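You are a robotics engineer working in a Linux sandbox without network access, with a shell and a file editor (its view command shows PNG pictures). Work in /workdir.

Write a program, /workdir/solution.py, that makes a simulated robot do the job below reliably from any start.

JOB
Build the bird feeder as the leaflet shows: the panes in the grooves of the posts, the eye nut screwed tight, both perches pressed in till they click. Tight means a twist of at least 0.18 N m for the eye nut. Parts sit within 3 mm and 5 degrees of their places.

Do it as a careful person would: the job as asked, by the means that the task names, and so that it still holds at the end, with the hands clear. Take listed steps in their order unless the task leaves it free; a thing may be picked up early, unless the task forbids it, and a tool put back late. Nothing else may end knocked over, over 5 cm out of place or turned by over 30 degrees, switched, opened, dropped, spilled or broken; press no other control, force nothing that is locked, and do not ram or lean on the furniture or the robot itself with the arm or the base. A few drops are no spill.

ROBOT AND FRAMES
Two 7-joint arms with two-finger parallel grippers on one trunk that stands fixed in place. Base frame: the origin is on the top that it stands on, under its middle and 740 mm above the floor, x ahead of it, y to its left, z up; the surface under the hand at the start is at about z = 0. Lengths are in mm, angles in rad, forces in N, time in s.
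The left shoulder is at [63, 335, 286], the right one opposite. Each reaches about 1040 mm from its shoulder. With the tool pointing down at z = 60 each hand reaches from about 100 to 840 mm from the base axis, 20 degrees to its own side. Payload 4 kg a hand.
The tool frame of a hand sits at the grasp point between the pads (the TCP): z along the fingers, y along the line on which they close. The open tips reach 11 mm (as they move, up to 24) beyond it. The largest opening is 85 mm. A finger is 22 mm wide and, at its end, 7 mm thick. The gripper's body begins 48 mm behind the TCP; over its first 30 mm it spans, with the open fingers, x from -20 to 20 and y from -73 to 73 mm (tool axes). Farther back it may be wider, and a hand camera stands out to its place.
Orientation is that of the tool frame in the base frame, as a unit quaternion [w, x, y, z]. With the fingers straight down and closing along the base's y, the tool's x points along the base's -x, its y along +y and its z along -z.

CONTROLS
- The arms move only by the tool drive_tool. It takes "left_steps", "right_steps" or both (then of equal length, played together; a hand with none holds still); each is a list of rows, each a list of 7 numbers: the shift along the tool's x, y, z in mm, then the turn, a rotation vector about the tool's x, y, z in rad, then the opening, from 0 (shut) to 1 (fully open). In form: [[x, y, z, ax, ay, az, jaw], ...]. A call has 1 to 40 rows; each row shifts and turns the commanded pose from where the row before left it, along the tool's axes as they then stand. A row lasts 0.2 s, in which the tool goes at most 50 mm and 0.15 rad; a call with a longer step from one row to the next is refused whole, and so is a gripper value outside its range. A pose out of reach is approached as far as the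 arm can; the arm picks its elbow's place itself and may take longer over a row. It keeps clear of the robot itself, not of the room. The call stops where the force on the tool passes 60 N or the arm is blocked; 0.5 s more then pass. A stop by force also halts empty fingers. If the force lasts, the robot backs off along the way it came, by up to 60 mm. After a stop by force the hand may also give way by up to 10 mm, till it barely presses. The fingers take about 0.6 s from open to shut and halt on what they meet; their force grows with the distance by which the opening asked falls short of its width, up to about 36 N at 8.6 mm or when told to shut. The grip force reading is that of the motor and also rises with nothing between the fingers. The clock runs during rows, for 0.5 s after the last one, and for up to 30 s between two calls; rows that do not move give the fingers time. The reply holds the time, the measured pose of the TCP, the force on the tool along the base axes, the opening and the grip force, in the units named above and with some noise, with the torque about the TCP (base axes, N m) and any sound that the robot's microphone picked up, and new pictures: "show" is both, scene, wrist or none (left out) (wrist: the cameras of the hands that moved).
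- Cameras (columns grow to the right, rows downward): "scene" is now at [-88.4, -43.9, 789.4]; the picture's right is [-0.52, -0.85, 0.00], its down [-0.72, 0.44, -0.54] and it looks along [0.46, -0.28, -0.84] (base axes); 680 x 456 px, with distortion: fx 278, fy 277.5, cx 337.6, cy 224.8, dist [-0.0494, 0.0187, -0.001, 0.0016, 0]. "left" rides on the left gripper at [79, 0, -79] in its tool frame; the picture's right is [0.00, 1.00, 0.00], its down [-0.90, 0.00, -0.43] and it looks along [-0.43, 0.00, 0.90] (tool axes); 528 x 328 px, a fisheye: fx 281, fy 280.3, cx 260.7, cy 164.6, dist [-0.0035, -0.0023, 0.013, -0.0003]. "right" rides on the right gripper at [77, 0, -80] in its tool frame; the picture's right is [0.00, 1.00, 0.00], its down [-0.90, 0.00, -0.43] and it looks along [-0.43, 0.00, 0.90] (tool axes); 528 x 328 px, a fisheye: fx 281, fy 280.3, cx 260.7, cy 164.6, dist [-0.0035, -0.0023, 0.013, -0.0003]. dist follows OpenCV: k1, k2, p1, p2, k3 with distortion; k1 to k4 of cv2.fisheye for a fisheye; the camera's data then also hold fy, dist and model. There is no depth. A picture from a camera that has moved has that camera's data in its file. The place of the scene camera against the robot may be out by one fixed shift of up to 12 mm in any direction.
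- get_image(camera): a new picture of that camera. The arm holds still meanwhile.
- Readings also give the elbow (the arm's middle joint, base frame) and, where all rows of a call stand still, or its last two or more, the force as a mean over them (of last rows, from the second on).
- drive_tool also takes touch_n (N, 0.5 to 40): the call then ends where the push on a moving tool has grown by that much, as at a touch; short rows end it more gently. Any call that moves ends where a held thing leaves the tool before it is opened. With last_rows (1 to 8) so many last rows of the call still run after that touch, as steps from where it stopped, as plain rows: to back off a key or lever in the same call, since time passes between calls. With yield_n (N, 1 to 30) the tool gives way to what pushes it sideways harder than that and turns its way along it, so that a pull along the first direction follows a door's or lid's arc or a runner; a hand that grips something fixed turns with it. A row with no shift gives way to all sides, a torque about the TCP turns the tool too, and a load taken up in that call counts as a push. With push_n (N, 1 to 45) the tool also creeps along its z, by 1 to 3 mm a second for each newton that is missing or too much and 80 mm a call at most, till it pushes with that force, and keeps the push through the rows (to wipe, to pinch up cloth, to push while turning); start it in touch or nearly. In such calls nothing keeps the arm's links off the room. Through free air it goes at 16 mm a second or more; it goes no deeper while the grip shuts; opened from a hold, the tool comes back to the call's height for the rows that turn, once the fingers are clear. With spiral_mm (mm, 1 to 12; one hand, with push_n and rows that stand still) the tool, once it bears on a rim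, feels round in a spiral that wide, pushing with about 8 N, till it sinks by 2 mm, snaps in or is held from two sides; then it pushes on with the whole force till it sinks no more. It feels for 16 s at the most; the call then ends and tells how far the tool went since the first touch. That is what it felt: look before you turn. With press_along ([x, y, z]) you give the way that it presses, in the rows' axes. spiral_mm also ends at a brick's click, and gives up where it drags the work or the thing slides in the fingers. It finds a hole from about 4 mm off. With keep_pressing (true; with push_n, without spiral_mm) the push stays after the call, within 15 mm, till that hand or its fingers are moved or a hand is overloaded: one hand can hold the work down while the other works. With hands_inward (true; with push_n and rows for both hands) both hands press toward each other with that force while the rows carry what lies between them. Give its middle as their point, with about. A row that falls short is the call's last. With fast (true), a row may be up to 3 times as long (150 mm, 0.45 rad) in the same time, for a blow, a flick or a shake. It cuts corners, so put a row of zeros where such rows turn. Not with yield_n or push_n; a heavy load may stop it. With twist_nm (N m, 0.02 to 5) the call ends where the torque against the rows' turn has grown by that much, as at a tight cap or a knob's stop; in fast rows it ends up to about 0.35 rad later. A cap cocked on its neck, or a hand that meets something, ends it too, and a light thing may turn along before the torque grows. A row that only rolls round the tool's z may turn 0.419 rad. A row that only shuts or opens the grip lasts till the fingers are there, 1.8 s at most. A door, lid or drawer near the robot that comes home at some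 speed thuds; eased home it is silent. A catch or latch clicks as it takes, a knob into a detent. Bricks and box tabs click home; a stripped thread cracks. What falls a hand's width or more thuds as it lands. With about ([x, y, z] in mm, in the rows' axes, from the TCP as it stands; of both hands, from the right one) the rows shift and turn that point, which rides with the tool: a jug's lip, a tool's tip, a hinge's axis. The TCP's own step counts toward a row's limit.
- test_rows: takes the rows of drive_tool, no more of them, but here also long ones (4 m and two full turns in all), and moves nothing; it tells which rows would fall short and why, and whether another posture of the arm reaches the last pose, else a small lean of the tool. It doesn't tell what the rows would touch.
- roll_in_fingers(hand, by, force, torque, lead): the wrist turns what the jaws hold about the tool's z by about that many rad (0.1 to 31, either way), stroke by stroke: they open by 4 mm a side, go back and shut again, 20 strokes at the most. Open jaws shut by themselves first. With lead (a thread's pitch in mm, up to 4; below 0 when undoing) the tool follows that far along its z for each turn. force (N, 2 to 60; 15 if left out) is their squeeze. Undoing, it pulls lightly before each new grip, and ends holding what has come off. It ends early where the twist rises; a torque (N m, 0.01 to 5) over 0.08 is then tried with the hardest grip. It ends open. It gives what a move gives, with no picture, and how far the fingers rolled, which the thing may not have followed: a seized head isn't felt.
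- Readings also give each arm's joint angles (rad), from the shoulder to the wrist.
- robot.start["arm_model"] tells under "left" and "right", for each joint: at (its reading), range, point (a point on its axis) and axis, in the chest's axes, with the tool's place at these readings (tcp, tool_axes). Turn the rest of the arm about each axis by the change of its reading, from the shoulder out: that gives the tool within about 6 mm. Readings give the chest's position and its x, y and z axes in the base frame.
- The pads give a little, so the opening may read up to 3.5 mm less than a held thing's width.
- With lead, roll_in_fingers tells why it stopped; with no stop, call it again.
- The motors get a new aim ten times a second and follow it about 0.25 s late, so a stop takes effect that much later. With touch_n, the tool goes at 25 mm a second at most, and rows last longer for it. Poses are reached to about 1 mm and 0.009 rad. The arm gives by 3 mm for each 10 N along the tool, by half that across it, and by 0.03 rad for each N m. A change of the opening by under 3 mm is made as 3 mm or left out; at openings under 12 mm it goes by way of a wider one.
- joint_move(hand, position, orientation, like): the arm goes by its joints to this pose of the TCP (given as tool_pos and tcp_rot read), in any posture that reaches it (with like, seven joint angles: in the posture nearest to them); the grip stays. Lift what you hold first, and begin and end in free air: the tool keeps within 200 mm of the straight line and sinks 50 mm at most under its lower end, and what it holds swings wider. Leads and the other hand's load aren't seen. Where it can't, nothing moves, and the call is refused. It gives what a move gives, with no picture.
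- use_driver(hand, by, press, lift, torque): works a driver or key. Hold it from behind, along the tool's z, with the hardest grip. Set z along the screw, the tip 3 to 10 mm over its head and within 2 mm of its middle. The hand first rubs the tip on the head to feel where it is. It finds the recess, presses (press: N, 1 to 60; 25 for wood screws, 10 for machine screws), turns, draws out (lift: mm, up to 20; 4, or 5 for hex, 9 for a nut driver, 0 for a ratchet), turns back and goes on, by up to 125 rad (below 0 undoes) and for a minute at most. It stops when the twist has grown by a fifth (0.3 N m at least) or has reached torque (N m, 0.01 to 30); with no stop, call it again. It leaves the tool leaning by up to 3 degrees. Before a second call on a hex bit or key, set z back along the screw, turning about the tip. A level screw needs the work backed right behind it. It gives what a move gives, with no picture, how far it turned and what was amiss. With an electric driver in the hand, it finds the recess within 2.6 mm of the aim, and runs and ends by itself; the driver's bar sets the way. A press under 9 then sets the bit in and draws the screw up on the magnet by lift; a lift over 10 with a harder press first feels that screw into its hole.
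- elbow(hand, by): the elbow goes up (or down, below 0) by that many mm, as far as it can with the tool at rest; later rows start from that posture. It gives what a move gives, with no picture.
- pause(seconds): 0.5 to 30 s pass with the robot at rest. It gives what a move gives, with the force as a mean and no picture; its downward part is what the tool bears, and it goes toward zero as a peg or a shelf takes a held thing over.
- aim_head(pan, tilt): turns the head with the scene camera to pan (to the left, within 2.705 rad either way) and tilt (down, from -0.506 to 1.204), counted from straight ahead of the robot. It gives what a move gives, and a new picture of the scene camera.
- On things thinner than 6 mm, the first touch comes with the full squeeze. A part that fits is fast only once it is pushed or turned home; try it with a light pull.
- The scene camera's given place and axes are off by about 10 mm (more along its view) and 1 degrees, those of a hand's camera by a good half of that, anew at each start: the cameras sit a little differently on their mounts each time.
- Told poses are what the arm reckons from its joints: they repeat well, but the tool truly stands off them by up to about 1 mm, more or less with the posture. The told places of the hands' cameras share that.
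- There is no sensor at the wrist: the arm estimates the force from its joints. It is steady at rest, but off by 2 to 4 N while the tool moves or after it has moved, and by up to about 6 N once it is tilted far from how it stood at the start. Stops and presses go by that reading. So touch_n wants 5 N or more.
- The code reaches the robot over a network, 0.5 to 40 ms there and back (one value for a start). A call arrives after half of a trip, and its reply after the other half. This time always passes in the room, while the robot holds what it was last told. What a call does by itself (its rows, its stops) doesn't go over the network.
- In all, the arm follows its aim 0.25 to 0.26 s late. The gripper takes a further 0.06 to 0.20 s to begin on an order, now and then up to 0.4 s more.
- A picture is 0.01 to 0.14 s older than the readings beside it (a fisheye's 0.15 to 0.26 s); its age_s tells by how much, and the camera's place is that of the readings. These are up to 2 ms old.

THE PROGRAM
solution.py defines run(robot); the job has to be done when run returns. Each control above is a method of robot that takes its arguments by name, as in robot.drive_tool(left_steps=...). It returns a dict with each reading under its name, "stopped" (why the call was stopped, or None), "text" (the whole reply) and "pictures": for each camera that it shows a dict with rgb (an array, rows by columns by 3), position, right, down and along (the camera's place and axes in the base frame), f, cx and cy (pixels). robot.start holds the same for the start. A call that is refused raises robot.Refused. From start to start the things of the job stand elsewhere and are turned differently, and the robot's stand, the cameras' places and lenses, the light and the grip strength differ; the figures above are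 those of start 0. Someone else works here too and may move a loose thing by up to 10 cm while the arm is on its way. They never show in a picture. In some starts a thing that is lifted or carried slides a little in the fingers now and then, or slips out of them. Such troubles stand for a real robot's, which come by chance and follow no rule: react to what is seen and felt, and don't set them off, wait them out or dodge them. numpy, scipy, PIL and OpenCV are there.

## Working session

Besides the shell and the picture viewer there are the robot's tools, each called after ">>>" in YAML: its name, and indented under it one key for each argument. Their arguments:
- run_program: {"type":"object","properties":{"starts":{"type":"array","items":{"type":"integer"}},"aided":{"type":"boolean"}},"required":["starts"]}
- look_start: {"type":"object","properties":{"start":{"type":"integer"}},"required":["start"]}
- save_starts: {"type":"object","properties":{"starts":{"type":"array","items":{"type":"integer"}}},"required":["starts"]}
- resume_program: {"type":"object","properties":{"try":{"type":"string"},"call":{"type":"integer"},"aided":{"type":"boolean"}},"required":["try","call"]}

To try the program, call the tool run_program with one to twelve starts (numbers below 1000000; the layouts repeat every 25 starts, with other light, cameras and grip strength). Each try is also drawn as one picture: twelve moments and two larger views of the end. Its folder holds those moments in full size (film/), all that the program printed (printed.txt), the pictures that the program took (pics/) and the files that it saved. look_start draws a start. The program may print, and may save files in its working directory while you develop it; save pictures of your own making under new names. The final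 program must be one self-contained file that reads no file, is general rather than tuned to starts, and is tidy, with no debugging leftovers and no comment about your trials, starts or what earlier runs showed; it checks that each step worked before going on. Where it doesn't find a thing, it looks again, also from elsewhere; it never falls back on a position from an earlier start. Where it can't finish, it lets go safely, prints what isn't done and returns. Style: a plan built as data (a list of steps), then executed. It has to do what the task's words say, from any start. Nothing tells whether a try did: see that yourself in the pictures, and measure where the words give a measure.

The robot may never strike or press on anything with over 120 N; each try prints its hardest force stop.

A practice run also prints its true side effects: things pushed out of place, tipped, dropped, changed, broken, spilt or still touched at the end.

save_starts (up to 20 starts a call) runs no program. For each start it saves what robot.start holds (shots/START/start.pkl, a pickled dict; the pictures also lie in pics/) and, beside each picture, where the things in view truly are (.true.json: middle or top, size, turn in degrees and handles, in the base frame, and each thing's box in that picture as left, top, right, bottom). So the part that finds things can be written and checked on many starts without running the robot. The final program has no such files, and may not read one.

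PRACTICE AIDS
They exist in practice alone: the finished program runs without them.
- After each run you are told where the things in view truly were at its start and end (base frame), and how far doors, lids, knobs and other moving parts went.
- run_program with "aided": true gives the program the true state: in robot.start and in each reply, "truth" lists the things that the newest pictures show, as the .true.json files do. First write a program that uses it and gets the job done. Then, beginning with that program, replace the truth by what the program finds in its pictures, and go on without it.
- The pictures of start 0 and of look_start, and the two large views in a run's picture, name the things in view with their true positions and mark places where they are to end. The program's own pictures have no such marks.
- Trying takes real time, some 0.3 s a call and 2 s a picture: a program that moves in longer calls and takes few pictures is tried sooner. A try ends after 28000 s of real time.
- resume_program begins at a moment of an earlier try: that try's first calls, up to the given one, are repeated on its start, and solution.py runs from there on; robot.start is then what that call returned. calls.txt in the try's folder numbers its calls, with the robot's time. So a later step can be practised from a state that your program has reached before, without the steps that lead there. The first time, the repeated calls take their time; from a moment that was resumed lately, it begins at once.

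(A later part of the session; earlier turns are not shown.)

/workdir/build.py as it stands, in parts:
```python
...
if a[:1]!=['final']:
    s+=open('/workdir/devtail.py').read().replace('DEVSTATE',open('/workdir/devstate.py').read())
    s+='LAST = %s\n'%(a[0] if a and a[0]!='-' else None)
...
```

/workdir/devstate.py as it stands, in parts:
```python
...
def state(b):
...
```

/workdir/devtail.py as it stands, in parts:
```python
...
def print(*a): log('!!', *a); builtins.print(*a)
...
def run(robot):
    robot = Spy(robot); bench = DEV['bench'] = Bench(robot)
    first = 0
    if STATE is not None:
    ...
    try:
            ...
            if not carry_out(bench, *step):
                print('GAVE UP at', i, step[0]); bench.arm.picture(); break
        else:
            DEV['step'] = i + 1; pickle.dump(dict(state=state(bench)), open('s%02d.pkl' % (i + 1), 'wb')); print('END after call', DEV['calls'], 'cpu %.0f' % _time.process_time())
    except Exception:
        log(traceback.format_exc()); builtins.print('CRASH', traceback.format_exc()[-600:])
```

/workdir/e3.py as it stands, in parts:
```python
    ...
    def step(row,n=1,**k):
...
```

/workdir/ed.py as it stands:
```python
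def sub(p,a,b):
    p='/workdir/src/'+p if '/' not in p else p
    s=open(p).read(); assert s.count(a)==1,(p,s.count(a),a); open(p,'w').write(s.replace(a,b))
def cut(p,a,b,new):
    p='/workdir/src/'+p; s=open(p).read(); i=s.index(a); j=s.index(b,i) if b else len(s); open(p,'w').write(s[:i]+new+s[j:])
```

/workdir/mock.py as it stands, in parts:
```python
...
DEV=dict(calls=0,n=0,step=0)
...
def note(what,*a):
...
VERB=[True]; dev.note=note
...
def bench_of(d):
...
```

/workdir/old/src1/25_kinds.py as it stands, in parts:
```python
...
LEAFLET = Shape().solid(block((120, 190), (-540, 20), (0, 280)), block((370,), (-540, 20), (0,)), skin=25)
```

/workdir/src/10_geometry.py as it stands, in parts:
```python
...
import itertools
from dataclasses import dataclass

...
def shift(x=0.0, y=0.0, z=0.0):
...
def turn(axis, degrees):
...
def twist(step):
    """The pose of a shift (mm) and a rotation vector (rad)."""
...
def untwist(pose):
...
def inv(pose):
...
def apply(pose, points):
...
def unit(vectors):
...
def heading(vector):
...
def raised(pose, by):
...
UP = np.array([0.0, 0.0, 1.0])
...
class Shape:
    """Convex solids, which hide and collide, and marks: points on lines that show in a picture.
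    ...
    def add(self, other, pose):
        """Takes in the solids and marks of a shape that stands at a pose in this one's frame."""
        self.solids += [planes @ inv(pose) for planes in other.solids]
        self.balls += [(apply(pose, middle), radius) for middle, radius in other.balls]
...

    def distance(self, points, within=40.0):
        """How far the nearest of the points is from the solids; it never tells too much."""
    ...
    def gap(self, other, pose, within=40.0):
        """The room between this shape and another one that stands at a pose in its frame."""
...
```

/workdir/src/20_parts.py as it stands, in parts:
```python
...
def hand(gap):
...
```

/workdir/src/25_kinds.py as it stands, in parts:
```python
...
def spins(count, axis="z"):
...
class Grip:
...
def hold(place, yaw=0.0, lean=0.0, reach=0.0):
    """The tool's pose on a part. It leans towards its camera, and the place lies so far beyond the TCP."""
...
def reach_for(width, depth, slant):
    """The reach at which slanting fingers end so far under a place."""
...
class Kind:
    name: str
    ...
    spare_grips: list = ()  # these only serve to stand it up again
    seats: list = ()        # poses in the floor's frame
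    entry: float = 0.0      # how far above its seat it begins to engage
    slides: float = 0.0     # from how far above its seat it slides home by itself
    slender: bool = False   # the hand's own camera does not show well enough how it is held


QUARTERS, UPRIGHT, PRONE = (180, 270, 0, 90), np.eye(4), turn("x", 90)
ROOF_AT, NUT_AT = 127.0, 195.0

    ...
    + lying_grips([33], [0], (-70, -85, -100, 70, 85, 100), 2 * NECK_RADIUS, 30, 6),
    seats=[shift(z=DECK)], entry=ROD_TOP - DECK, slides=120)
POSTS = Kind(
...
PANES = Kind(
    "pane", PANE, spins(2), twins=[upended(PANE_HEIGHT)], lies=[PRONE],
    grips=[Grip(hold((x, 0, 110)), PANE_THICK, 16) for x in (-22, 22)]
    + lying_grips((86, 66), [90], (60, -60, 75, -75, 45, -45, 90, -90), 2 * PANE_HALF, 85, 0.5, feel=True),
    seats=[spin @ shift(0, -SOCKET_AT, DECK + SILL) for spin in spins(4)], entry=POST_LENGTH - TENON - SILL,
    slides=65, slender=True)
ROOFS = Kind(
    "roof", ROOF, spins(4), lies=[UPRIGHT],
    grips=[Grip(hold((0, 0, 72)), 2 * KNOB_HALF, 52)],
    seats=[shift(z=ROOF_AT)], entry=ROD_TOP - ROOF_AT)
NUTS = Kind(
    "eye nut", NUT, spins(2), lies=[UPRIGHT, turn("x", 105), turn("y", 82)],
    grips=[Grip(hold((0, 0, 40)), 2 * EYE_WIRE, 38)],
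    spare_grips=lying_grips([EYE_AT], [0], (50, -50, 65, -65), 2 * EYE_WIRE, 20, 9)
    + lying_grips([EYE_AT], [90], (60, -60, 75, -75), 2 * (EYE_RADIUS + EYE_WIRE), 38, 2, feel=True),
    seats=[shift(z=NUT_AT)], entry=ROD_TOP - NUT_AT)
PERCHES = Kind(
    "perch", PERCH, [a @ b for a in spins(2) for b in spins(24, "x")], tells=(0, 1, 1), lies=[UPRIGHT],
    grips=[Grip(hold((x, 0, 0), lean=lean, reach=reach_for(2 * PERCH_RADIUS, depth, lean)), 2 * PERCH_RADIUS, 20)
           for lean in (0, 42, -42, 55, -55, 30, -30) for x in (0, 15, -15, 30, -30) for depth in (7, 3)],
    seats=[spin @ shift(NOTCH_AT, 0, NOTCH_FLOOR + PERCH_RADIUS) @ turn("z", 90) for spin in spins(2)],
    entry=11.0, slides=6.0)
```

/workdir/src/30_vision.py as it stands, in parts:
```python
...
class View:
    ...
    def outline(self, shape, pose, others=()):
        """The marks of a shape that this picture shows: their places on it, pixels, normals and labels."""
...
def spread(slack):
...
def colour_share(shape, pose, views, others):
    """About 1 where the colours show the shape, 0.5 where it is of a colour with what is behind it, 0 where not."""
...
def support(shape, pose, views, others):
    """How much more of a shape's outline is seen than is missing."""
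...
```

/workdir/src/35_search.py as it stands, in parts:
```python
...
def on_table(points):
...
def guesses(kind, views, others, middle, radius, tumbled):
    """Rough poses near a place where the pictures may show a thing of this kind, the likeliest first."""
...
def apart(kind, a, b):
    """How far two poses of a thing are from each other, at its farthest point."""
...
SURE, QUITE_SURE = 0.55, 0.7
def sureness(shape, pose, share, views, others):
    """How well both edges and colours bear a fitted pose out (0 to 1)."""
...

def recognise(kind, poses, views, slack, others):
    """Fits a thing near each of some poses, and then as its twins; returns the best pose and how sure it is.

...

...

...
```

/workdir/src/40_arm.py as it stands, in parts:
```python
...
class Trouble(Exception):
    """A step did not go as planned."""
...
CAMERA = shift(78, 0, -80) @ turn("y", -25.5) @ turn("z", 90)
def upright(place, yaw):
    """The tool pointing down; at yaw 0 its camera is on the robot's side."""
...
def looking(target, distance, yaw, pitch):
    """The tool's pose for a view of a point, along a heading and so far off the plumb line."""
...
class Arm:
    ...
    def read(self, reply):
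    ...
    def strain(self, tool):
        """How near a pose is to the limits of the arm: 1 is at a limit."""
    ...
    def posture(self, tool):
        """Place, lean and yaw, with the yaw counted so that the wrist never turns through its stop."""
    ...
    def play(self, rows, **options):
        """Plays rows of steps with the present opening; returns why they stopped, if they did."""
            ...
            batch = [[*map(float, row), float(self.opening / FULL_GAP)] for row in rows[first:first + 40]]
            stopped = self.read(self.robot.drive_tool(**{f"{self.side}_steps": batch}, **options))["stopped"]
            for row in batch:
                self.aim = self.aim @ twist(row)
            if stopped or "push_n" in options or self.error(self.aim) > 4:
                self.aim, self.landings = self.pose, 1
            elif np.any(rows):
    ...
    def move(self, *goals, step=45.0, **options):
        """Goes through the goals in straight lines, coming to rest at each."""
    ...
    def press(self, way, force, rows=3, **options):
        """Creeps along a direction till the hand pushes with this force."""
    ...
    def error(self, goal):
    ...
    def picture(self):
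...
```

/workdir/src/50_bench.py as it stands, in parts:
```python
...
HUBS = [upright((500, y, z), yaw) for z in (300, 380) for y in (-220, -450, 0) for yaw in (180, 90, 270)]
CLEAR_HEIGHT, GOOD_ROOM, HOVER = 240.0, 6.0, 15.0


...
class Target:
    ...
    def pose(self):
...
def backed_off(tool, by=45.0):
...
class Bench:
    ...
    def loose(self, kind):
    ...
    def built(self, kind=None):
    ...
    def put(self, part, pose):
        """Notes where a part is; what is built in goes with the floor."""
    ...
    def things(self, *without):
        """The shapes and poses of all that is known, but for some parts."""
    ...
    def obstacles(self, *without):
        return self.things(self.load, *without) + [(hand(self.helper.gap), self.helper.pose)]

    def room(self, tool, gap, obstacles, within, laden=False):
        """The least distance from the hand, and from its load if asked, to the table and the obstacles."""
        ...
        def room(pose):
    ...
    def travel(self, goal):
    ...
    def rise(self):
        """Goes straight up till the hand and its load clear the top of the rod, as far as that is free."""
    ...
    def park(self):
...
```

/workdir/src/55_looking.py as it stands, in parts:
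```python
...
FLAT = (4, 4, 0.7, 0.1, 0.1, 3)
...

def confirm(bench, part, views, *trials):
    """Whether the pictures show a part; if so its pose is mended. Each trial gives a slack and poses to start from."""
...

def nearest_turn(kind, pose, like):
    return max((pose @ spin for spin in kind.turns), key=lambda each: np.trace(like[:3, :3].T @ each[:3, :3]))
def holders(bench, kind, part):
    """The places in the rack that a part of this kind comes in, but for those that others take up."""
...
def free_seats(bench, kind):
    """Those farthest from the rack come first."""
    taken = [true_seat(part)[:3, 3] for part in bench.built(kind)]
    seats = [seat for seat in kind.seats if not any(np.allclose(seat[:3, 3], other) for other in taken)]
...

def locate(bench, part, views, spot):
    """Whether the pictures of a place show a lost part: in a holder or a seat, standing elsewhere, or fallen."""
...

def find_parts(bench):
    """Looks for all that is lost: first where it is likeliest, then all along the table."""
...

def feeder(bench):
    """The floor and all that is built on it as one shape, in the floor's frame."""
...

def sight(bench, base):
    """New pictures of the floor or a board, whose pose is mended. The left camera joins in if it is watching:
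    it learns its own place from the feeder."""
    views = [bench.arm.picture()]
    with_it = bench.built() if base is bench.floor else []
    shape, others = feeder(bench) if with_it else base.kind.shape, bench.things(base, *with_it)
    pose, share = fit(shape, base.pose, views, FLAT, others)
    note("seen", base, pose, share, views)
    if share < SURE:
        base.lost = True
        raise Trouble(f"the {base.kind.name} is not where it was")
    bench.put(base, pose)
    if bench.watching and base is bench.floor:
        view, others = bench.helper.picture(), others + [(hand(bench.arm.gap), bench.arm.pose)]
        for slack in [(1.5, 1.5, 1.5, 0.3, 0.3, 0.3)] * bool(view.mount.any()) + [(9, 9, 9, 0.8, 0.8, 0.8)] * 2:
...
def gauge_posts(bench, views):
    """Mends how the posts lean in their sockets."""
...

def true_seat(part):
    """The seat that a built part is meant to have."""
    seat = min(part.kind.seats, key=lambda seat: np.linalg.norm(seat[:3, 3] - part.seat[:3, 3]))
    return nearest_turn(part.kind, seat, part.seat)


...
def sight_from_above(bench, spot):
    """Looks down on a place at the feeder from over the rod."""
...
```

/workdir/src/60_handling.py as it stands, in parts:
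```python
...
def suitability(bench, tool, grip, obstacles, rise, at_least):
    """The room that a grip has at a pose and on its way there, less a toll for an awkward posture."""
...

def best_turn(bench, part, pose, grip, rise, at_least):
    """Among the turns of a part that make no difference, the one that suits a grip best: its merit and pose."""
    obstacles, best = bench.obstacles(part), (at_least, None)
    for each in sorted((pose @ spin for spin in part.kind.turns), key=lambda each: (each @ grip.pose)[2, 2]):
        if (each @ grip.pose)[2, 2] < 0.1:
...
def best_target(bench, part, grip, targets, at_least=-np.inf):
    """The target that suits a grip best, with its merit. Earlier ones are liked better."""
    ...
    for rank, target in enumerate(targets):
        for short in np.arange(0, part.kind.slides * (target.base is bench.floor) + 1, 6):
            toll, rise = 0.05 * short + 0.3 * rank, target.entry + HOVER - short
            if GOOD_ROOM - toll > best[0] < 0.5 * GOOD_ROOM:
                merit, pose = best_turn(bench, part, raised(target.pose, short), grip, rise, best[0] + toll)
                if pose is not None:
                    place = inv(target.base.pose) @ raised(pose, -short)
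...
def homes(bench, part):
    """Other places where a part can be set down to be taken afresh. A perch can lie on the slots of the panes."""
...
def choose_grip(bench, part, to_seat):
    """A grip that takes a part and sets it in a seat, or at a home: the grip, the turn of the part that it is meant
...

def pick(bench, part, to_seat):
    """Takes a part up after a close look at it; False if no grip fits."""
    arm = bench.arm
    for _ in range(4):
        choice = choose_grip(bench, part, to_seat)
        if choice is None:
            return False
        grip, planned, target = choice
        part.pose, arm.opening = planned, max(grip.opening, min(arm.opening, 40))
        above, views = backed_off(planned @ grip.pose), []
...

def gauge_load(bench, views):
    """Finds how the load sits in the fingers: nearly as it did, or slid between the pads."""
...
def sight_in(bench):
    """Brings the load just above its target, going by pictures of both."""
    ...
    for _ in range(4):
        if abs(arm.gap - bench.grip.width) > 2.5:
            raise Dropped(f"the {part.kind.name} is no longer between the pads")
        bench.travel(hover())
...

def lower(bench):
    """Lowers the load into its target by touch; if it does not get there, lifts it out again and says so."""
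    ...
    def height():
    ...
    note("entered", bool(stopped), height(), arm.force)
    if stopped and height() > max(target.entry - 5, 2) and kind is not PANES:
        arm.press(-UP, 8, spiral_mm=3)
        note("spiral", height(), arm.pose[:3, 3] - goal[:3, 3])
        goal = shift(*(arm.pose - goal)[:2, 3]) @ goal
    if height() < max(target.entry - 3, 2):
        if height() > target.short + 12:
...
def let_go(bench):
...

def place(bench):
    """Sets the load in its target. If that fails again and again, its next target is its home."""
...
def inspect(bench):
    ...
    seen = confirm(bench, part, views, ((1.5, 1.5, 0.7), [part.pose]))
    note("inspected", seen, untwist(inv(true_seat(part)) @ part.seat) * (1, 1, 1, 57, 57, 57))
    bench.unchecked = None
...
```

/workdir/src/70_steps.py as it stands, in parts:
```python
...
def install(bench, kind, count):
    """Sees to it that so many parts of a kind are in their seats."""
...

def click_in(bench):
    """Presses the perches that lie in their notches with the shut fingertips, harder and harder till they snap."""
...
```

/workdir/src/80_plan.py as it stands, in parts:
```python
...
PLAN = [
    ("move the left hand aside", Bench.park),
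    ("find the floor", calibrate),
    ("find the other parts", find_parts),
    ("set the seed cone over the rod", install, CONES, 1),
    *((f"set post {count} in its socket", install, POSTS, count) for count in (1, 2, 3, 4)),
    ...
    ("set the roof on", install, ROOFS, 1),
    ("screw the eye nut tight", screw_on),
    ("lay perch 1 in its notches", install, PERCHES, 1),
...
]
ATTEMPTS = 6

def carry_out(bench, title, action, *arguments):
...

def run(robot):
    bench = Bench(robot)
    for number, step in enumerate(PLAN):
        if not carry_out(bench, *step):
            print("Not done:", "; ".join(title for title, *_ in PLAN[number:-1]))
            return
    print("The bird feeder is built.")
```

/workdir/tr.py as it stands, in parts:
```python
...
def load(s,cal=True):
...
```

```bash
cd /workdir; cat t8.py; cat tr.py; for r in 014_start4 014_start5 015_start6 015_start8; do echo $r; grep -B1 "inspected" runs/$r/log.txt | grep "seen" | cut -c1-50; done
```

```text
from mock import *
VERB[0]=False
for run,ns in (('014_start4',(8,9,10)),('014_start5',(8,9,10)),('014_start4',(43,44,45)),('014_start5',(65,66,67)),('014_start5',(71,72,73)),('014_start4',(61,62,63)),('014_start5',(59,60,61)),('014_start4',(59,60)),('014_start5',(57,58))):
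    V=[lv(run,n) for n in ns]; b=bench_of(lv(run,max(ns[-1],11)).d); out=[]
    pl=[b.rack.pose@shift(x,y,BOARD_TOP)@turn('z',90) for x,y in pane_slots()]+[b.floor.pose@s for s in PANES.seats]
    for k,P in enumerate(pl):
        oth=[(s,p) for s,p in b.things() if not(s is PANE and np.linalg.norm(p[:2,3]-P[:2,3])<15)]
        Q,su=recognise(PANES,[P@turn('x',l) for l in ((-3,3) if k<4 else (0,))],V,(1.5,1,1),oth); out.append('%.2f'%su)
    for P in [b.rack.pose@shift(x,y,RACK_TOP-TENON) for x,y in rack_holes()]:
        oth=[(s,p) for s,p in b.things() if not(s is POST and np.linalg.norm(p[:2,3]-P[:2,3])<15)]
        out.append('%.2f'%recognise(POSTS,[P],V,(1.5,1,1),oth)[1])
    print(run,ns,'slots',*out[:4],'seats',*out[4:8],'holes',*out[8:])
from vv import *
KINDS = {"bird feeder floor": 'floor', "seed cone": 'cone', "grooved post": 'post', "feeder pane": 'pane', "feeder roof": 'roof', "eye nut": 'nut', "round perch": 'perch', "cream parts board":'board'}
SH=dict(floor=FLOOR,cone=CONE,post=POST,pane=PANE,roof=ROOF,nut=NUT,perch=PERCH,rack=RACK,tray=BOARD)
def tposes(views):
    T={}
    for v in views:
        for t in v.d['truth'] or []:
            if t['name'] in KINDS: T[(t['name'],tuple(np.round(np.array(t['centre'])/8)))]=t
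    out=[]
    for t in T.values():
        k=KINDS[t['name']]; x,y,z=t['centre']
        if k=='board': k='rack' if y<-200 else 'tray'
        if k in('floor','rack','tray'): P=shift(x,y,0)@turn('z',t['yaw']-90)
        elif k=='perch': P=shift(x,y,z)@turn('z',t['yaw'])
        elif k=='pane': P=shift(x,y,z)@turn('z',t['yaw'])@turn('x',t['tilt'])@shift(z=-50)
        else: P=shift(x,y,t['foot_top_z'][0]-(0.5 if k=='post' else 0))@turn('z',t['yaw'])
        if not any(k==a and np.linalg.norm(P[:3,3]-b[:3,3])<5 for a,b in out): out.append((k,P))
    return out
S12=[3,4,5,6,7,8,10,13,17,20,22,24]
def load(s,cal=True):
    V=[lv('012_start%d'%s,n) for n in range(16)]
    m=np.zeros(6); ml=np.zeros(6)
    if cal: m[:]=ld('/workdir/mounts12.pkl')[s]
    c=table_tone([v.d['pic'] for v in V[:3]])
    for v in V[:14]: v.tones=tones_of(cv2.GaussianBlur(v.rgb,(0,0),0.9))-c
    for v in V: v.mount=m if v.d['side']=='right' else ml
    return V,tposes(V)
014_start4
   seen seed cone v[16] 0.83 moved [-0.42 -0.18  0
   seen post v[20, 21] 0.91 moved [-0.23  0.24  0.
   seen post v[25, 26] 0.90 moved [-0.33 -0.05  0.
   seen post v[30, 31] 0.88 moved [ 0.69 -0.12  0.
   seen post v[35, 36] 0.86 moved [ 0.28  0.06 -0.
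   seen pane v[40, 41] 0.81 moved [ 0.03 -0.08 -0.
   seen pane v[49, 50] 0.92 moved [-0.01  1.53  0.
   seen pane v[54, 55] 0.74 moved [-0.01  1.61  1.
   seen pane v[59, 60] 0.44 moved [0.02 0.06 0.77]
014_start5
   seen seed cone v[16] 0.81 moved [-0.46  0.11 -0
   seen post v[20, 21] 0.91 moved [-0.03 -0.46  0.
   seen post v[25, 26] 0.83 moved [-0.14  0.15  0.
   seen post v[30, 31] 0.81 moved [-0.52 -0.67 -0.
   seen post v[35, 36] 0.84 moved [ 0.16 -0.14  0.
   seen pane v[40, 41] 0.78 moved [ 0.17 -0.7  -0.
   seen pane v[45, 46] 0.80 moved [-0.01  1.25  0.
   seen pane v[52, 53] 0.80 moved [-0.02 -1.57  1.
   seen pane v[57, 58] 0.41 moved [-0.01  0.36  0.
015_start6
   seen seed cone v[16] 0.86 moved [-0.82  0.18  0
   seen post v[20, 21] 0.85 moved [-0.2   0.16  0.
   seen post v[25, 26] 0.89 moved [-0.26  0.23 -0.
   seen post v[30, 31] 0.92 moved [ 0.42 -0.1   0.
   seen post v[38, 39] 0.86 moved [ 0.2  -0.3   0.
   seen pane v[45, 46] 0.86 moved [ 0.06 -0.55 -0.
   seen pane v[60, 61] 0.98 moved [-0.    1.43  0.
   seen pane v[67, 68] 0.78 moved [0.03 1.28 1.44]
   seen pane v[72, 73] 1.00 moved [0.01 1.63 0.84]
015_start8
   seen seed cone v[16] 0.87 moved [-0.72 -0.01 -0
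   seen post v[20, 21] 0.85 moved [ 0.11 -0.08  0.
   seen post v[25, 26] 0.89 moved [ 0.31  0.07 -0.
   seen post v[30, 31] 0.88 moved [ 0.06 -0.31  0.
   seen post v[35, 36] 0.89 moved [-0.04 -0.37  0.
   seen pane v[40, 41] 0.82 moved [ 0.05 -1.2   1.
   seen pane v[45, 46] 0.64 moved [ 0.02 -0.27 -0.
   seen pane v[50, 51] 0.98 moved [-0.    1.78  0.
   seen pane v[59, 60] 0.76 moved [ 0.   -0.46  0.
   seen roof v[63] 0.90 moved [-0.05  0.03  0.04] 
   seen perch v[78] 0.99 moved [-2.54 -0.2  -1.56]
```

```bash
cd /workdir; cat > t9.py <<'E'
from mock import *
import re
VERB[0]=False
for run in ('014_start4','014_start5','015_start6','015_start8'):
    L=open('runs/%s/log.txt'%run).read().split('\n')
    for i,l in enumerate(L):
        if 'inspected' in l and ('seen pane' in L[i-1]):
            ns=eval(re.search(r'v(\[.*?\])',L[i-1]).group(1)); V=[lv(run,n) for n in ns]; b=bench_of(V[-1].d); out=[]
            for v in V: v.mount=lv(run,ns[-1]+1).d['state']['arms'][v.d['side']=='left'][0]
            for P in [b.floor.pose@s for s in PANES.seats]:
                there=any(s is PANE and np.linalg.norm(p[:2,3]-P[:2,3])<15 for s,p in b.things())
                oth=[(s,p) for s,p in b.things() if not(s is PANE and np.linalg.norm(p[:2,3]-P[:2,3])<15)]
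                Q,sh=fit(PANE,P,V,(0.7,0.7,1.5,.4,.4,.4),oth); out.append('%s%.2f/%.2f/%+.1f(%d)'%('*' if there else ' ',sh,colour_share(PANE,Q,V,oth),support(PANE,Q,V,oth),sum(len(v.outline(PANE,Q,oth)[0]) for v in V)))
            print(run,ns,*out)
        if 'inspected' in l and ('seen post' in L[i-1]):
            ns=eval(re.search(r'v(\[.*?\])',L[i-1]).group(1)); V=[lv(run,n) for n in ns]; b=bench_of(V[-1].d); out=[]
            for v in V: v.mount=lv(run,ns[-1]+1).d['state']['arms'][v.d['side']=='left'][0]
            p=b.unchecked; oth=b.things(p)
            for tw in spins(4):
                Q,sh=fit(POST,p.pose@tw,V,(1.5,1.5,1.5,.7,.7,7),oth,shift(*p.middle)); out.append('%.1f'%support(POST,Q,V,oth))
            V=[lv(run,ns[0]-3)]; b=bench_of(V[0].d); p=min(b.loose(POSTS),key=lambda p:np.linalg.norm(p.middle-V[0].tool[:3,3])); oth=b.things(p); out.append('| pick')
            for tw in spins(4):
                Q,sh=fit(POST,p.pose@tw,V,(1.5,1.5,.5,1,1,7),oth,shift(*p.middle)); out.append('%.1f'%support(POST,Q,V,oth))
            print(run,ns,'post',*out)
E
python3 t9.py
```

```text
014_start4 [20, 21] post 33.0 18.7 -9.1 22.4 | pick 24.0 13.6 11.1 21.3
014_start4 [25, 26] post 41.5 35.3 14.6 20.7 | pick 22.9 21.0 9.1 11.3
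014_start4 [30, 31] post 37.4 26.1 11.9 37.8 | pick 24.1 12.5 10.0 21.3
014_start4 [35, 36] post 33.4 27.5 16.7 22.8 | pick 23.2 12.7 8.6 20.8
014_start4 [40, 41]  0.45/0.03/+1.2(60)  0.22/0.01/-5.1(58) *0.79/0.96/+10.0(80)  0.40/0.08/-5.3(60)
014_start4 [49, 50]  0.03/0.04/-9.5(61) *0.80/0.94/+7.0(60) *0.82/0.88/+12.1(80)  0.57/0.04/+0.1(60)
014_start4 [54, 55]  0.26/0.01/-4.2(61) *0.72/0.94/+1.2(60) *0.81/0.87/+7.0(80) *0.73/0.96/+6.9(62)
014_start4 [59, 60] *0.74/0.98/+1.9(61) *0.85/0.96/+8.1(60) *0.85/0.84/+11.3(80) *0.62/0.92/+0.8(60)
014_start5 [20, 21] post 30.7 15.3 9.2 24.0 | pick 24.3 12.9 10.1 21.4
014_start5 [25, 26] post 29.9 23.8 6.3 13.1 | pick 22.7 20.5 8.8 10.4
014_start5 [30, 31] post 19.7 7.1 7.9 15.3 | pick 22.2 11.1 8.4 19.2
014_start5 [35, 36] post 31.9 20.9 12.6 26.4 | pick 21.0 13.6 11.3 17.9
014_start5 [40, 41]  0.43/0.03/+0.5(65)  0.30/0.02/-6.5(60) *0.63/0.93/+7.3(78)  0.51/0.07/-6.0(76)
014_start5 [45, 46]  0.15/0.08/-7.9(66) *0.78/0.90/+2.3(60) *0.64/0.82/+5.1(78)  0.45/0.05/-4.8(76)
014_start5 [52, 53]  0.12/0.08/-9.8(60) *0.97/0.89/+2.2(60) *0.68/0.82/+5.0(80) *0.77/0.97/+6.7(78)
014_start5 [57, 58] *0.88/0.97/+3.8(59) *0.82/0.96/+3.7(61) *0.78/0.80/+9.5(78) *0.77/0.82/+8.6(74)
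015_start6 [20, 21] post 31.2 18.4 15.2 28.2 | pick 24.2 15.5 13.0 21.7
015_start6 [25, 26] post 42.7 39.2 21.9 24.8 | pick 23.6 21.8 10.0 11.2
015_start6 [30, 31] post 41.0 28.6 27.7 35.5 | pick 23.9 13.9 12.0 22.2
015_start6 [38, 39] post 34.5 23.1 15.6 29.1 | pick 24.0 11.8 11.7 22.0
015_start6 [45, 46]  0.40/0.05/+0.5(63)  0.27/0.02/-6.0(60) *0.77/0.96/+10.0(78)  0.50/0.10/-5.3(75)
015_start6 [60, 61]  0.24/0.13/-4.5(63) *0.97/0.95/+7.6(60) *0.94/0.84/+7.9(78)  0.70/0.07/+2.4(74)
015_start6 [67, 68]  0.27/0.02/-4.5(59) *0.84/0.96/+3.3(62) *0.87/0.83/+9.0(79) *0.68/0.82/+6.3(73)
015_start6 [72, 73] *1.00/0.97/+8.4(57) *0.84/0.96/+4.4(62) *0.86/0.84/+11.6(79) *0.71/0.83/+6.9(75)
015_start8 [20, 21] post 25.5 13.6 3.3 15.2 | pick 25.5 12.9 9.7 22.7
015_start8 [25, 26] post 40.8 30.7 14.0 23.8 | pick 21.8 19.6 9.9 11.8
015_start8 [30, 31] post 44.4 32.9 25.3 36.1 | pick 25.7 14.4 11.3 22.7
015_start8 [35, 36] post 29.8 22.4 17.2 25.5 | pick 24.7 13.2 11.5 22.9
015_start8 [40, 41]  0.44/0.06/+1.2(71)  0.11/0.01/-7.6(61) *0.82/0.94/+11.8(78)  0.49/0.15/-6.8(74)
015_start8 [45, 46]  0.23/0.02/-5.5(61)  0.52/0.01/+2.0(62) *0.84/0.96/+9.6(76) *0.64/0.96/+6.2(75)
015_start8 [50, 51]  0.29/0.10/-3.7(62) *0.98/0.91/+8.2(62) *0.81/0.80/+8.3(78) *0.79/0.96/+9.4(77)
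015_start8 [59, 60] *0.84/0.98/+2.1(62) *0.85/0.95/+3.8(62) *0.86/0.79/+10.2(78) *0.71/0.79/+7.4(75)
```

```bash
cd /workdir; cp -r src old/src_ctx4_start; cat > /tmp/e.py <<'E'
import sys; sys.path.insert(0,'/workdir')
from ed import *
# ---- geometry
sub('10_geometry.py','from dataclasses import dataclass','from dataclasses import dataclass, replace')
sub('10_geometry.py','''        """Takes in the solids and marks of a shape that stands at a pose in this one's frame."""
''','''        """Takes in a shape that stands at a pose in this one's frame."""
        self.colours = list({*self.colours, *other.colours})
        self.skin, self.core = np.vstack([self.skin, apply(pose, other.skin)]), np.vstack([self.core, apply(pose, other.core)])
        self.low, self.high = self.skin.min(0), self.skin.max(0)
''')
# ---- kinds
sub('25_kinds.py','''    seats: list = ()        # poses in the floor's frame
''','''    seats: list = ()        # poses in the floor's frame
    seat_turns: list = ()   # if given, it is set in only in these of its turns
    play: tuple = (2.5, 2.5, 2.5, 4, 4, 4)  # how far off a seat it may be, along and about its own axes
''')
sub('25_kinds.py',"ROOF_AT, NUT_AT = 127.0, 195.0","ROOF_AT, NUT_AT = 127.0, 197.0")
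sub('25_kinds.py',"seats=[shift(z=DECK)], entry","seats=[shift(z=DECK)], play=(2.5, 2.5, 2.5, 4, 4, 180), entry")
sub('25_kinds.py',"seats=[shift(z=ROOF_AT)], entry","seats=[shift(z=ROOF_AT)], seat_turns=spins(2), entry")
sub('25_kinds.py',"seats=[shift(z=NUT_AT)], entry=ROD_TOP - NUT_AT)",'''seats=[shift(z=NUT_AT) @ turn("z", 120)], seat_turns=spins(1), play=(2.5, 2.5, 5.5, 6, 6, 180), entry=ROD_TOP - NUT_AT)''')
sub('25_kinds.py',"    entry=11.0, slides=6.0)","    play=(1.8, 2.5, 2.5, 180, 4, 4), entry=11.0, slides=6.0)")
sub('25_kinds.py',"PANE_THICK, 16)","PANE_THICK, 22)")
# ---- search
cut('35_search.py','def recognise(',None,'''def rests(shape, pose, others):
    """Whether a pose lies on the table or a board, or against something."""
    lowest = apply(pose, shape.skin)[:, 2].min()
    return lowest > -6 and (lowest < BOARD_TOP + 5 or any(shape.gap(other, inv(pose) @ where, 4.0) < 4 for other, where in others))


def recognise(kind, poses, views, slack, others, margin=0.0):
    """Fits a thing near each of some poses, and then as its twins; returns the best pose and how sure it is.

    The slack is across and up (mm), then in tilt (degrees). A twin has to suit the pictures better by the margin.
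    """
    shape = kind.shape
    middle, size = (shape.low + shape.high) / 2, np.linalg.norm((shape.high - shape.low)[:2])

    def refined(pose, across, up, tilt):
        spin = np.clip(np.degrees(2 * across / size), 3, 20) if pose[2, 2] > 0.9 else 3
        pivot = shift(*apply(pose, middle))
        pose, share = fit(shape, pose, views, (across, across, up, tilt, tilt, spin), others, pivot)
        return pose, sureness(shape, pose, share, views, others) * on_table(apply(pose, middle)) * rests(shape, pose, others)

    def clashes(pose):
        return any(other.distance(apply(inv(where) @ pose, shape.core), 0.0) < -2.5 for other, where in others
                   if other is not LEAFLET)

    found = [refined(pose, *slack) for pose in poses]
    best = max(found, key=lambda each: each[1] - (len(found) > 1 and clashes(each[0])), default=(None, 0.0))
    if kind.twins and best[1] > 0.6 * SURE:
        found = [best] + [refined(best[0] @ twin, min(slack[0], 1.5), *slack[1:])
                          for twin in [UPRIGHT, *kind.twins] if (best[0] @ twin)[2, 2] > -0.7]
        merits = [support(shape, pose, views, others) + margin * (number < 2) - 100 * (pose[2, 2] < -0.7)
                  for number, (pose, _) in enumerate(found)]
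        best = found[np.argmax(merits)]
    return best
''')
# ---- arm
sub('40_arm.py','''            stopped = self.read(self.robot.drive_tool(**{f"{self.side}_steps": batch}, **options))["stopped"]
''','''            try:
                stopped = self.read(self.robot.drive_tool(**{f"{self.side}_steps": batch}, **options))["stopped"]
            except self.robot.Refused as refusal:
                raise Trouble(f"a move was refused ({refusal})") from refusal
''')
# ---- bench
sub('50_bench.py','''        return self.things(self.load, *without) + [(hand(self.helper.gap), self.helper.pose)]''',
'''        unseen = [(FLOOR, self.floor.pose)] * self.floor.lost
        return self.things(self.load, *without) + unseen + [(hand(self.helper.gap), self.helper.pose)]''')
# ---- looking
cut('55_looking.py','def confirm(','def nearest_turn','''def as_built(bench, part):
    """The kind to look for, and all the other things. The floor is one shape with what is built on it."""
    with_it = bench.built() if part is bench.floor else []
    shape = Shape().add(part.kind.shape, np.eye(4))
    for each in with_it:
        shape.add(each.kind.shape, each.seat)
    return replace(part.kind, shape=shape) if with_it else part.kind, bench.things(part, *with_it)


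def confirm(bench, part, views, *trials, enough=SURE):
    """Whether the pictures show a part; if so its pose is mended. Each trial gives a slack and poses to start from."""
    kind, others = as_built(bench, part)
    best = (None, 0.0)
    for slack, poses in trials or [((3, 1, 1) if kind.grips else (4, 0.7, 0.1), [part.pose])]:
        if best[1] < QUITE_SURE:
            found = recognise(kind, poses, views, slack, others, margin=4.0 * (part.seat is not None))
            best = max(best, found, key=lambda each: each[1])
    pose, sure = best
    note("seen", part, pose, sure, views)
    if sure >= enough:
        bench.put(part, nearest_turn(kind, pose, part.pose))
    return sure >= enough


''')
cut('55_looking.py','def locate(','def find_parts','''def slot_of(bench, part):
    """Where in the rack's frame a pane stands, taken as upright, if it is in one of the slots."""
    for slot in holders(bench, PANES, part) * (part.kind is PANES):
        off = inv(bench.rack.pose @ slot) @ part.pose
        if np.all(np.abs(off[:3, 3]) < (25, 5, 5)) and off[2, 2] > 0.99:
            return slot @ shift(x=off[0, 3])
    return None


def locate(bench, part, views, spot):
    """Whether the pictures of a place show a lost part: in a holder or a seat, standing elsewhere, or fallen."""
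    (kind, others), new = as_built(bench, part), part.home is None
    likely = [bench.rack.pose @ place @ turn("x", lean) for place in holders(bench, kind, part)
              for lean in ((-3, 3) if kind is PANES else (0,))]
    likely += [] if new else [part.pose] + [target.pose for target in free_seats(bench, kind)]
    standing = (nearest_turn(kind, pose, part.pose) for pose in guesses(kind, views, others, spot, 220, tumbled=False))
    standing = ((3, 2, 0.5) if kind.grips else (3, 0.3, 0.1), standing)
    fallen = ((3, 3, 3), guesses(kind, views, others, spot, 200, tumbled=True))
    return confirm(bench, part, views, ((1.5, 1, 1), likely), *[standing] * new, *[fallen] * bool(kind.grips))


''')
cut('55_looking.py','def feeder(','    if bench.watching and','''def sight(bench, base):
    """New pictures of the floor or a board, whose pose is mended unless the load hides it. The left camera joins in
    if it is watching: it learns its own place from the feeder."""
    views = [bench.arm.picture()]
    kind, others = as_built(bench, base)
    shape, pose = kind.shape, base.pose
    if len(views[0].outline(shape, pose, others)[0]) >= 12:
        pose, share = fit(shape, pose, views, FLAT, others)
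        note("seen", base, pose, share, views)
        if share < SURE:
            base.lost = True
            raise Trouble(f"the {kind.name} is not where it was")
        bench.put(base, pose)
''')
# ---- handling
sub('60_handling.py','''def best_turn(bench, part, pose, grip, rise, at_least):''','''def best_turn(bench, part, pose, grip, rise, at_least, turns=()):''')
sub('60_handling.py','''for spin in part.kind.turns), key=lambda each: (each @ grip.pose)[2, 2]):''','''for spin in turns or part.kind.turns), key=lambda each: (each @ grip.pose)[2, 2]):''')
sub('60_handling.py','''        for short in np.arange(0, part.kind.slides * (target.base is bench.floor) + 1, 6):''','''        is_seat = target.base is bench.floor
        for short in np.arange(0, part.kind.slides * is_seat + 1, 6):''')
sub('60_handling.py','''grip, rise, best[0] + toll)
                if pose''','''grip, rise, best[0] + toll,
                                        part.kind.seat_turns * is_seat)
                if pose''')
cut('60_handling.py','def pick(','def gauge_load','''def look_closely(bench, part, above):
    """Mends the pose of a part from where the hand sets out to grip it, or from over it if that view is too flat."""
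    arm, slot, planned = bench.arm, slot_of(bench, part), part.pose
    if unit(part.middle - (above @ CAMERA)[:3, 3])[2] > -0.6:
        yaw = arm.posture(above)[6]
        tools = [looking(part.middle, far, yaw + aside, 20) for far in (190, 240, 290) for aside in (0, 40, -40, 90, -90, 180)]
        obstacles = bench.obstacles()
        above = next((tool for tool in tools if arm.strain(tool) < 0.95
                      and bench.room(tool, arm.opening, obstacles, 15.0) > 14), above)
    bench.travel(above)
    if slot is not None:
        sight(bench, bench.rack)
        part.pose = nearest_turn(PANES, bench.rack.pose @ slot, planned)
    elif not confirm(bench, part, [arm.picture()], ((3, 0.5, 1), [planned])):
        part.lost = True
        raise Trouble(f"the {part.kind.name} is not where it was seen")
    turned = twist(np.r_[0, 0, 0, untwist(inv(planned) @ part.pose)[3:] * part.kind.tells])
    part.pose = shift(*(part.pose - planned)[:3, 3]) @ planned @ turned


def holds(arm, grip):
    return abs(arm.gap - grip.width) < min(2.5, grip.width / 2)


def pick(bench, part, to_seat):
    """Takes a part up after a close look at it; False if no grip fits."""
    arm, slot = bench.arm, slot_of(bench, part)
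    if slot is not None:
        part.pose = bench.rack.pose @ slot
    for _ in range(4):
        choice = choose_grip(bench, part, to_seat)
        if choice is None:
            return False
        grip, planned, target = choice
        part.pose, arm.opening = planned, max(grip.opening, min(arm.opening, 40))
        look_closely(bench, part, backed_off(planned @ grip.pose))
        if apart(part.kind, planned, part.pose) < 5:
            break
    tool = part.pose @ grip.pose
    if arm.error(backed_off(tool)) > 10:
        bench.travel(backed_off(tool))
    arm.opening = grip.opening
    stopped = arm.move(backed_off(tool, 35), backed_off(tool, 14), step=15.0)
    stopped = stopped or arm.move(backed_off(tool, -3.0 * grip.feel), step=1.5 if grip.feel else 4.0, touch_n=6)
    if stopped and grip.feel:
        arm.move(raised(arm.aim, 1.2))
    if arm.error(tool) < 6:
        arm.grip(0)
    note("gripped", arm.gap, untwist(inv(tool) @ arm.pose)[:3])
    if not holds(arm, grip):
        arm.grip(grip.opening)
        arm.move(backed_off(arm.aim), step=10.0)
        part.lost = True
        raise Trouble(f"the fingers missed the {part.kind.name}")
    between_pads = untwist(inv(arm.pose) @ tool) * (1, 0, 1, 0, 1, 0)
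    bench.load, bench.grip, bench.in_hand, bench.target = part, grip, twist(between_pads) @ inv(grip.pose), target
    arm.heard = ""
    arm.move(raised(arm.aim, 30), step=8.0)
    return True


''')
sub('60_handling.py','''        if abs(arm.gap - bench.grip.width) > 2.5:
            raise Dropped''','''        if not holds(arm, bench.grip):
            raise Dropped''')
sub('60_handling.py','''def lower(bench):''','''def screw(arm, degrees, force, **options):
    """Turns the hand clockwise, bearing down so that the floor does not turn along."""
    rows = int(degrees / 11.5) + 1
    return arm.play([(0, 0, 0, 0, 0, np.radians(degrees) / rows)] * rows + [np.zeros(6)], push_n=force, **options)


def lower(bench):''')
sub('60_handling.py','''    if stopped and height() > max(target.entry - 5, 2) and kind is not PANES:
''','''    if kind is NUTS and target.base is bench.floor:
        if stopped and abs(height() - target.entry + 1) < 2.5:
            screw(arm, max(arm.posture(arm.pose)[6] - STROKE_END, 30), 8, twist_nm=0.4)
            target.place = inv(bench.floor.pose) @ arm.pose @ bench.in_hand
            return True
    elif stopped and height() > max(target.entry - 5, 2) and kind is not PANES:
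''')
sub('60_handling.py','''    if height() < max(target.entry - 3, 2):''','''    if height() < max(target.entry - 3, 2) and not (kind is NUTS and target.base is bench.floor):''')
cut('60_handling.py','def place(',None,'''def head_home(bench):
    """Makes a home the load's target, if the way it is held suits one."""
    grip = Grip(inv(bench.in_hand), bench.grip.width, bench.grip.opening)
    bench.target = best_target(bench, bench.load, grip, homes(bench, bench.load))[1] or bench.target


def place(bench):
    """Sets the load in its target. If that fails again and again, its next target is its home."""
    for _ in range(3):
        if sight_in(bench) and lower(bench):
            return let_go(bench)
    head_home(bench)
    raise Trouble(f"the {bench.load.kind.name} does not go in")


def is_seated(bench, part):
    """Whether a part is as near to a seat as it has to be."""
    offs = [untwist(inv(nearest_turn(part.kind, bench.floor.pose @ seat, part.pose)) @ part.pose) for seat in part.kind.seats]
    return any(np.all(np.abs(off) < spread(part.kind.play)) for off in offs)


def inspect(bench):
    """Checks that the part set in last is in its seat; if not, it counts as lost."""
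    part = bench.unchecked
    views = sight_from_above(bench, part.middle if part.kind is PERCHES else bench.floor.middle)
    trials = [((across, 1.5, 0.5), [part.pose]) for across in ((0.7, 1.5) if part.kind.slender else (2.0,))]
    seen = confirm(bench, part, views, *trials, enough=0.4)
    note("inspected", seen, untwist(inv(true_seat(part)) @ part.seat) * (1, 1, 1, 57, 57, 57))
    bench.unchecked = None
    if not seen or not is_seated(bench, part):
        part.seat, part.lost, part.fast = None, True, False
        raise Trouble(f"the {part.kind.name} does not seem to sit as it should")
    if part.kind.slender:
        gauge_posts(bench, views)
''')
sub('50_bench.py','CLEAR_HEIGHT, GOOD_ROOM, HOVER = 240.0, 6.0, 15.0','''CLEAR_HEIGHT, GOOD_ROOM, HOVER = 240.0, 6.0, 15.0
STROKE_END = 90.0               # the hand's yaw after each half turn of the nut''')
# ---- steps
sub('70_steps.py','''    for _ in range(4):
        find_parts(bench)
''','''    for _ in range(4):
        if bench.load and bench.load.kind is ROOFS and bench.floor.lost:
            head_home(bench)
            place(bench)
        find_parts(bench)
''')
cut('70_steps.py','def click_in(',None,'''def tighten(bench):
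    """Screws the nut down in half turns; once it drags, in small steps till the twist is well over what counts as tight."""
    install(bench, NUTS, 1)
    arm, nut, grip = bench.arm, bench.built(NUTS)[0], NUTS.grips[0]
    if nut.fast:
        return
    axis = bench.floor.pose[:2, 3]
    yaw = STROKE_END + 20 + (heading(nut.pose[:3, 0]) - STROKE_END - 20) % 180
    tool = upright((*axis, (nut.pose @ grip.pose)[2, 3]), yaw)
    bench.unchecked, arm.opening = nut, grip.opening
    bench.travel(raised(tool, 30))
    if arm.move(tool, step=4.0, touch_n=6):
        raise Trouble("the fingers do not get round the eye nut")
    twists, wary = [0.0], 0
    try:
        while not nut.fast:
            if arm.opening:
                arm.grip(0)
            if abs(arm.gap - grip.width) > 2.5 or len(twists) > 90:
                raise Trouble("the eye nut does not get tight")
            yaw = arm.posture(arm.pose)[6]
            stopped = screw(arm, 6, 14) if wary else screw(arm, yaw - STROKE_END, 9, twist_nm=0.3)
            twists.append(arm.moment[2])
            wary = 4 if stopped or twists[-1] > 0.15 else max(wary - 1, 0)
            nut.fast = min(twists[-2:]) > 0.4 or min(twists[-8:]) > 0.3
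            yaw = arm.posture(arm.pose)[6]
            note("stroke", bool(stopped), yaw, twists[-1], arm.pose[:3, 3] - tool[:3, 3], arm.force, arm.gap)
            if yaw < STROKE_END + (-30 if wary else 10) and not nut.fast:
                arm.grip(grip.opening)
                arm.move(upright((*axis, arm.pose[2, 3]), yaw + 180))
    finally:
        arm.grip(grip.opening)
        bench.put(nut, arm.pose @ inv(grip.pose))
        arm.move(raised(arm.aim, 35), step=12.0)
    print(f"The eye nut took a twist of {max(twists):.2f} N m.")
    inspect(bench)


def fingertips_on(bench, perch):
    """A pose in which the shut fingertips bear on a perch near its middle."""
    obstacles, best = bench.obstacles(perch), (-np.inf, None)
    for roll, spin, lean, x in itertools.product((0, 15, -15, 30, -30), spins(2), (0, 30, -30, 42, -42, 55, -55),
                                                 (0, 15, -15, 30, -30)):
        tips = hold((x, 0, PERCH_RADIUS), lean=lean, reach=reach_for(0, 0, lean))
        tool, toll = bench.floor.pose @ nearest_seat(perch) @ spin @ turn("x", roll) @ tips, 0.15 * abs(roll)
        merit = suitability(bench, tool, Grip(tips, 0, 0), obstacles, 10.0, best[0] + toll) - toll
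        best = (merit, tool) if merit > best[0] else best
    note("press", *best)
    if best[1] is None:
        raise Trouble("the fingertips do not get at the perch")
    return best[1]


def click_in(bench, count):
    """Presses the perch that lies loose in its notches, harder and harder till it snaps."""
    install(bench, PERCHES, count)
    arm = bench.arm
    for perch in bench.built(PERCHES):
        if not perch.fast and "snap" not in arm.heard:
            tool = fingertips_on(bench, perch)
            arm.grip(0)
            bench.travel(raised(tool, 10))
            bench.unchecked = perch
            arm.move(raised(tool, -5), step=1.5, touch_n=6)
            note("touch", (arm.pose - tool)[:3, 3], arm.force)
            for force in (15, 25, 35, 45):
                if "snap" not in arm.heard and arm.error(tool) < 5:
                    arm.press(-UP, force)
                    note("pressed", force, (arm.pose - tool)[:3, 3], arm.force)
            arm.move(raised(tool, 10), step=3.0)
            if "snap" not in arm.heard:
                raise Trouble("the perch did not click")
        perch.fast = True
    if bench.unchecked:
        inspect(bench)


def withdraw(bench):
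    bench.park()
    bench.rise()


def empty_hand(bench):
    """Sets the load down at a home or, failing that, on whatever is under it."""
    arm = bench.arm
    if bench.load:
        try:
            head_home(bench)
            place(bench)
        except Trouble:
            arm.move(raised(arm.aim, -arm.aim[2, 3]), step=5.0, touch_n=6)
            arm.grip(bench.grip.opening)
            bench.load = None
''')
sub('55_looking.py','''def true_seat(part):
    """The seat that a built part is meant to have."""
    seat = min(part.kind.seats, key=lambda seat: np.linalg.norm(seat[:3, 3] - part.seat[:3, 3]))
    return nearest_turn(part.kind, seat, part.seat)
''','''def nearest_seat(part):
    """The seat that a built part is meant to have."""
    return min(part.kind.seats, key=lambda seat: np.linalg.norm(seat[:3, 3] - part.seat[:3, 3]))
''')
import re
for f in ('55_looking.py','60_handling.py','70_steps.py'):
    p='/workdir/src/'+f; s=open(p).read()
    s=s.replace('untwist(inv(true_seat(part)) @ part.seat)','untwist(inv(nearest_turn(part.kind, nearest_seat(part), part.seat)) @ part.seat)').replace('true_seat(','nearest_seat('); open(p,'w').write(s)
cut('80_plan.py','    ("screw the eye nut tight"','ATTEMPTS','''    ("start the eye nut on the rod", install, NUTS, 1),
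    ("screw the eye nut tight", tighten),
    ("lay perch 1 in its notches", install, PERCHES, 1),
    ("press perch 1 in", click_in, 1),
    ("lay perch 2 in its notches", install, PERCHES, 2),
    ("press perch 2 in", click_in, 2),
]
''')
cut('80_plan.py','def run(',None,'''def run(robot):
    bench = Bench(robot)
    undone = list(itertools.dropwhile(lambda step: carry_out(bench, *step), PLAN[:]))
    carry_out(bench, "set down what the hand holds", empty_hand)
    carry_out(bench, "take the hands away", withdraw)
    print("Not done: " + "; ".join(title for title, *_ in undone) if undone else "The bird feeder is built.")
''')
E
python3 /tmp/e.py && mv src/72_nut.py old/ && python3 - <<'E'
import sys; sys.path.insert(0,'/workdir')
from ed import *
sub('/workdir/devtail.py',"""                print('GAVE UP at', i, step[0]); bench.arm.picture(); break
        else:
            DEV['step'] = i + 1; pickle.dump(dict(state=state(bench)), open('s%02d.pkl' % (i + 1), 'wb')); print('END after call', DEV['calls'], 'cpu %.0f' % _time.process_time())
""","""                print('GAVE UP at', i, step[0]); bench.arm.picture(); break
        else:
            DEV['step'] = i + 1; pickle.dump(dict(state=state(bench)), open('s%02d.pkl' % (i + 1), 'wb')); print('END after call', DEV['calls'], 'cpu %.0f' % _time.process_time())
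        if LAST is None:
            carry_out(bench, "set down what the hand holds", empty_hand); carry_out(bench, "take the hands away", withdraw)
""")
sub('80_plan.py','''    undone = list(itertools.dropwhile(lambda step: carry_out(bench, *step), PLAN[:]))
''','''    undone = list(PLAN)
    while undone and carry_out(bench, *undone[0]):
        undone.pop(0)
''')
E
python3 build.py && python3 mock.py 3 4 5 6 7 8 10 13 17 20 22 24
```

```text
start 3
start 4
start 5
start 6
start 7
start 8
post g0 0.0s seat x468 short 0 None m6 1.5s (264, 2) m14 0.5s
start 10
start 13
start 17
start 20
start 22
start 24
```

```bash
cd /workdir; python3 mock.py 8 | cut -c1-200 | head -14
```

```text
start 8
   grip 4.950829154274573 [631.11 -50.44  55.99] rpy [180.  45. -96.] [ 509.38 -243.67   65.99] rpy [180.  45. 101.] 0
seed cone g0 0.1s seat x511 short 0 (0, 1) m14 0.1s (208, 2) m14 0.2s
   grip 5.500491346554988 [ 618.  -394.   132.5] rpy [180.   0.  -0.] [ 468.32 -202.9   125.  ] rpy [-180.    0.  -94.] 0.0
post g0 0.0s seat x468 short 0 None m6 1.3s (264, 2) m14 0.5s
   grip 5.677770625561678 [ 618.  -459.   132.5] rpy [-180.    0.  -90.] [ 560.1  -209.32  125.  ] rpy [-180.    0.  -94.] 0.0
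post g1 0.0s seat x560 short 0 (90, 3) m14 0.1s (54, 2) m14 0.2s
   grip 5.314014686606328 [ 618.  -524.   132.5] rpy [180.   0.  90.] [ 461.9  -294.68  125.  ] rpy [180.   0.  -4.] 0.0
post g0 0.0s seat x462 short 0 (60, 2) m14 0.1s (174, 2) m14 0.3s
   grip 4.539975160516084 [ 618.  -589.   132.5] rpy [180.   0.  90.] [ 553.68 -301.1   125.  ] rpy [180.   0.  86.] 0.0
post g0 0.0s seat x554 short 0 (30, 2) m14 0.1s (24, 2) m14 0.2s
   grip 4.04999770806659 [ 519.14 -451.    117.92] rpy [177.   0. -90.] [ 536.16 -207.65  140.  ] rpy [180.   0.  -4.] 0
pane g0 0.1s seat x514 short 0 (30, 2) m14 0.1s (260, 2) m14 0.3s
   grip 4.049997708066931 [ 419.14 -451.    117.92] rpy [177.   0. -90.] [ 466.65 -226.84  140.  ] rpy [180.   0.  86.] 0
```

```bash
cd /workdir; ls src; grep -c "def tighten" src/70_steps.py; python3 build.py && python3 -c "
import ast;ast.parse(open('solution.py').read());print('ok')"; python3 -m pyflakes solution.py 2>/dev/null | head
```

```text
10_geometry.py
20_parts.py
25_kinds.py
30_vision.py
35_search.py
40_arm.py
50_bench.py
55_looking.py
60_handling.py
70_steps.py
80_plan.py
1
ok
```

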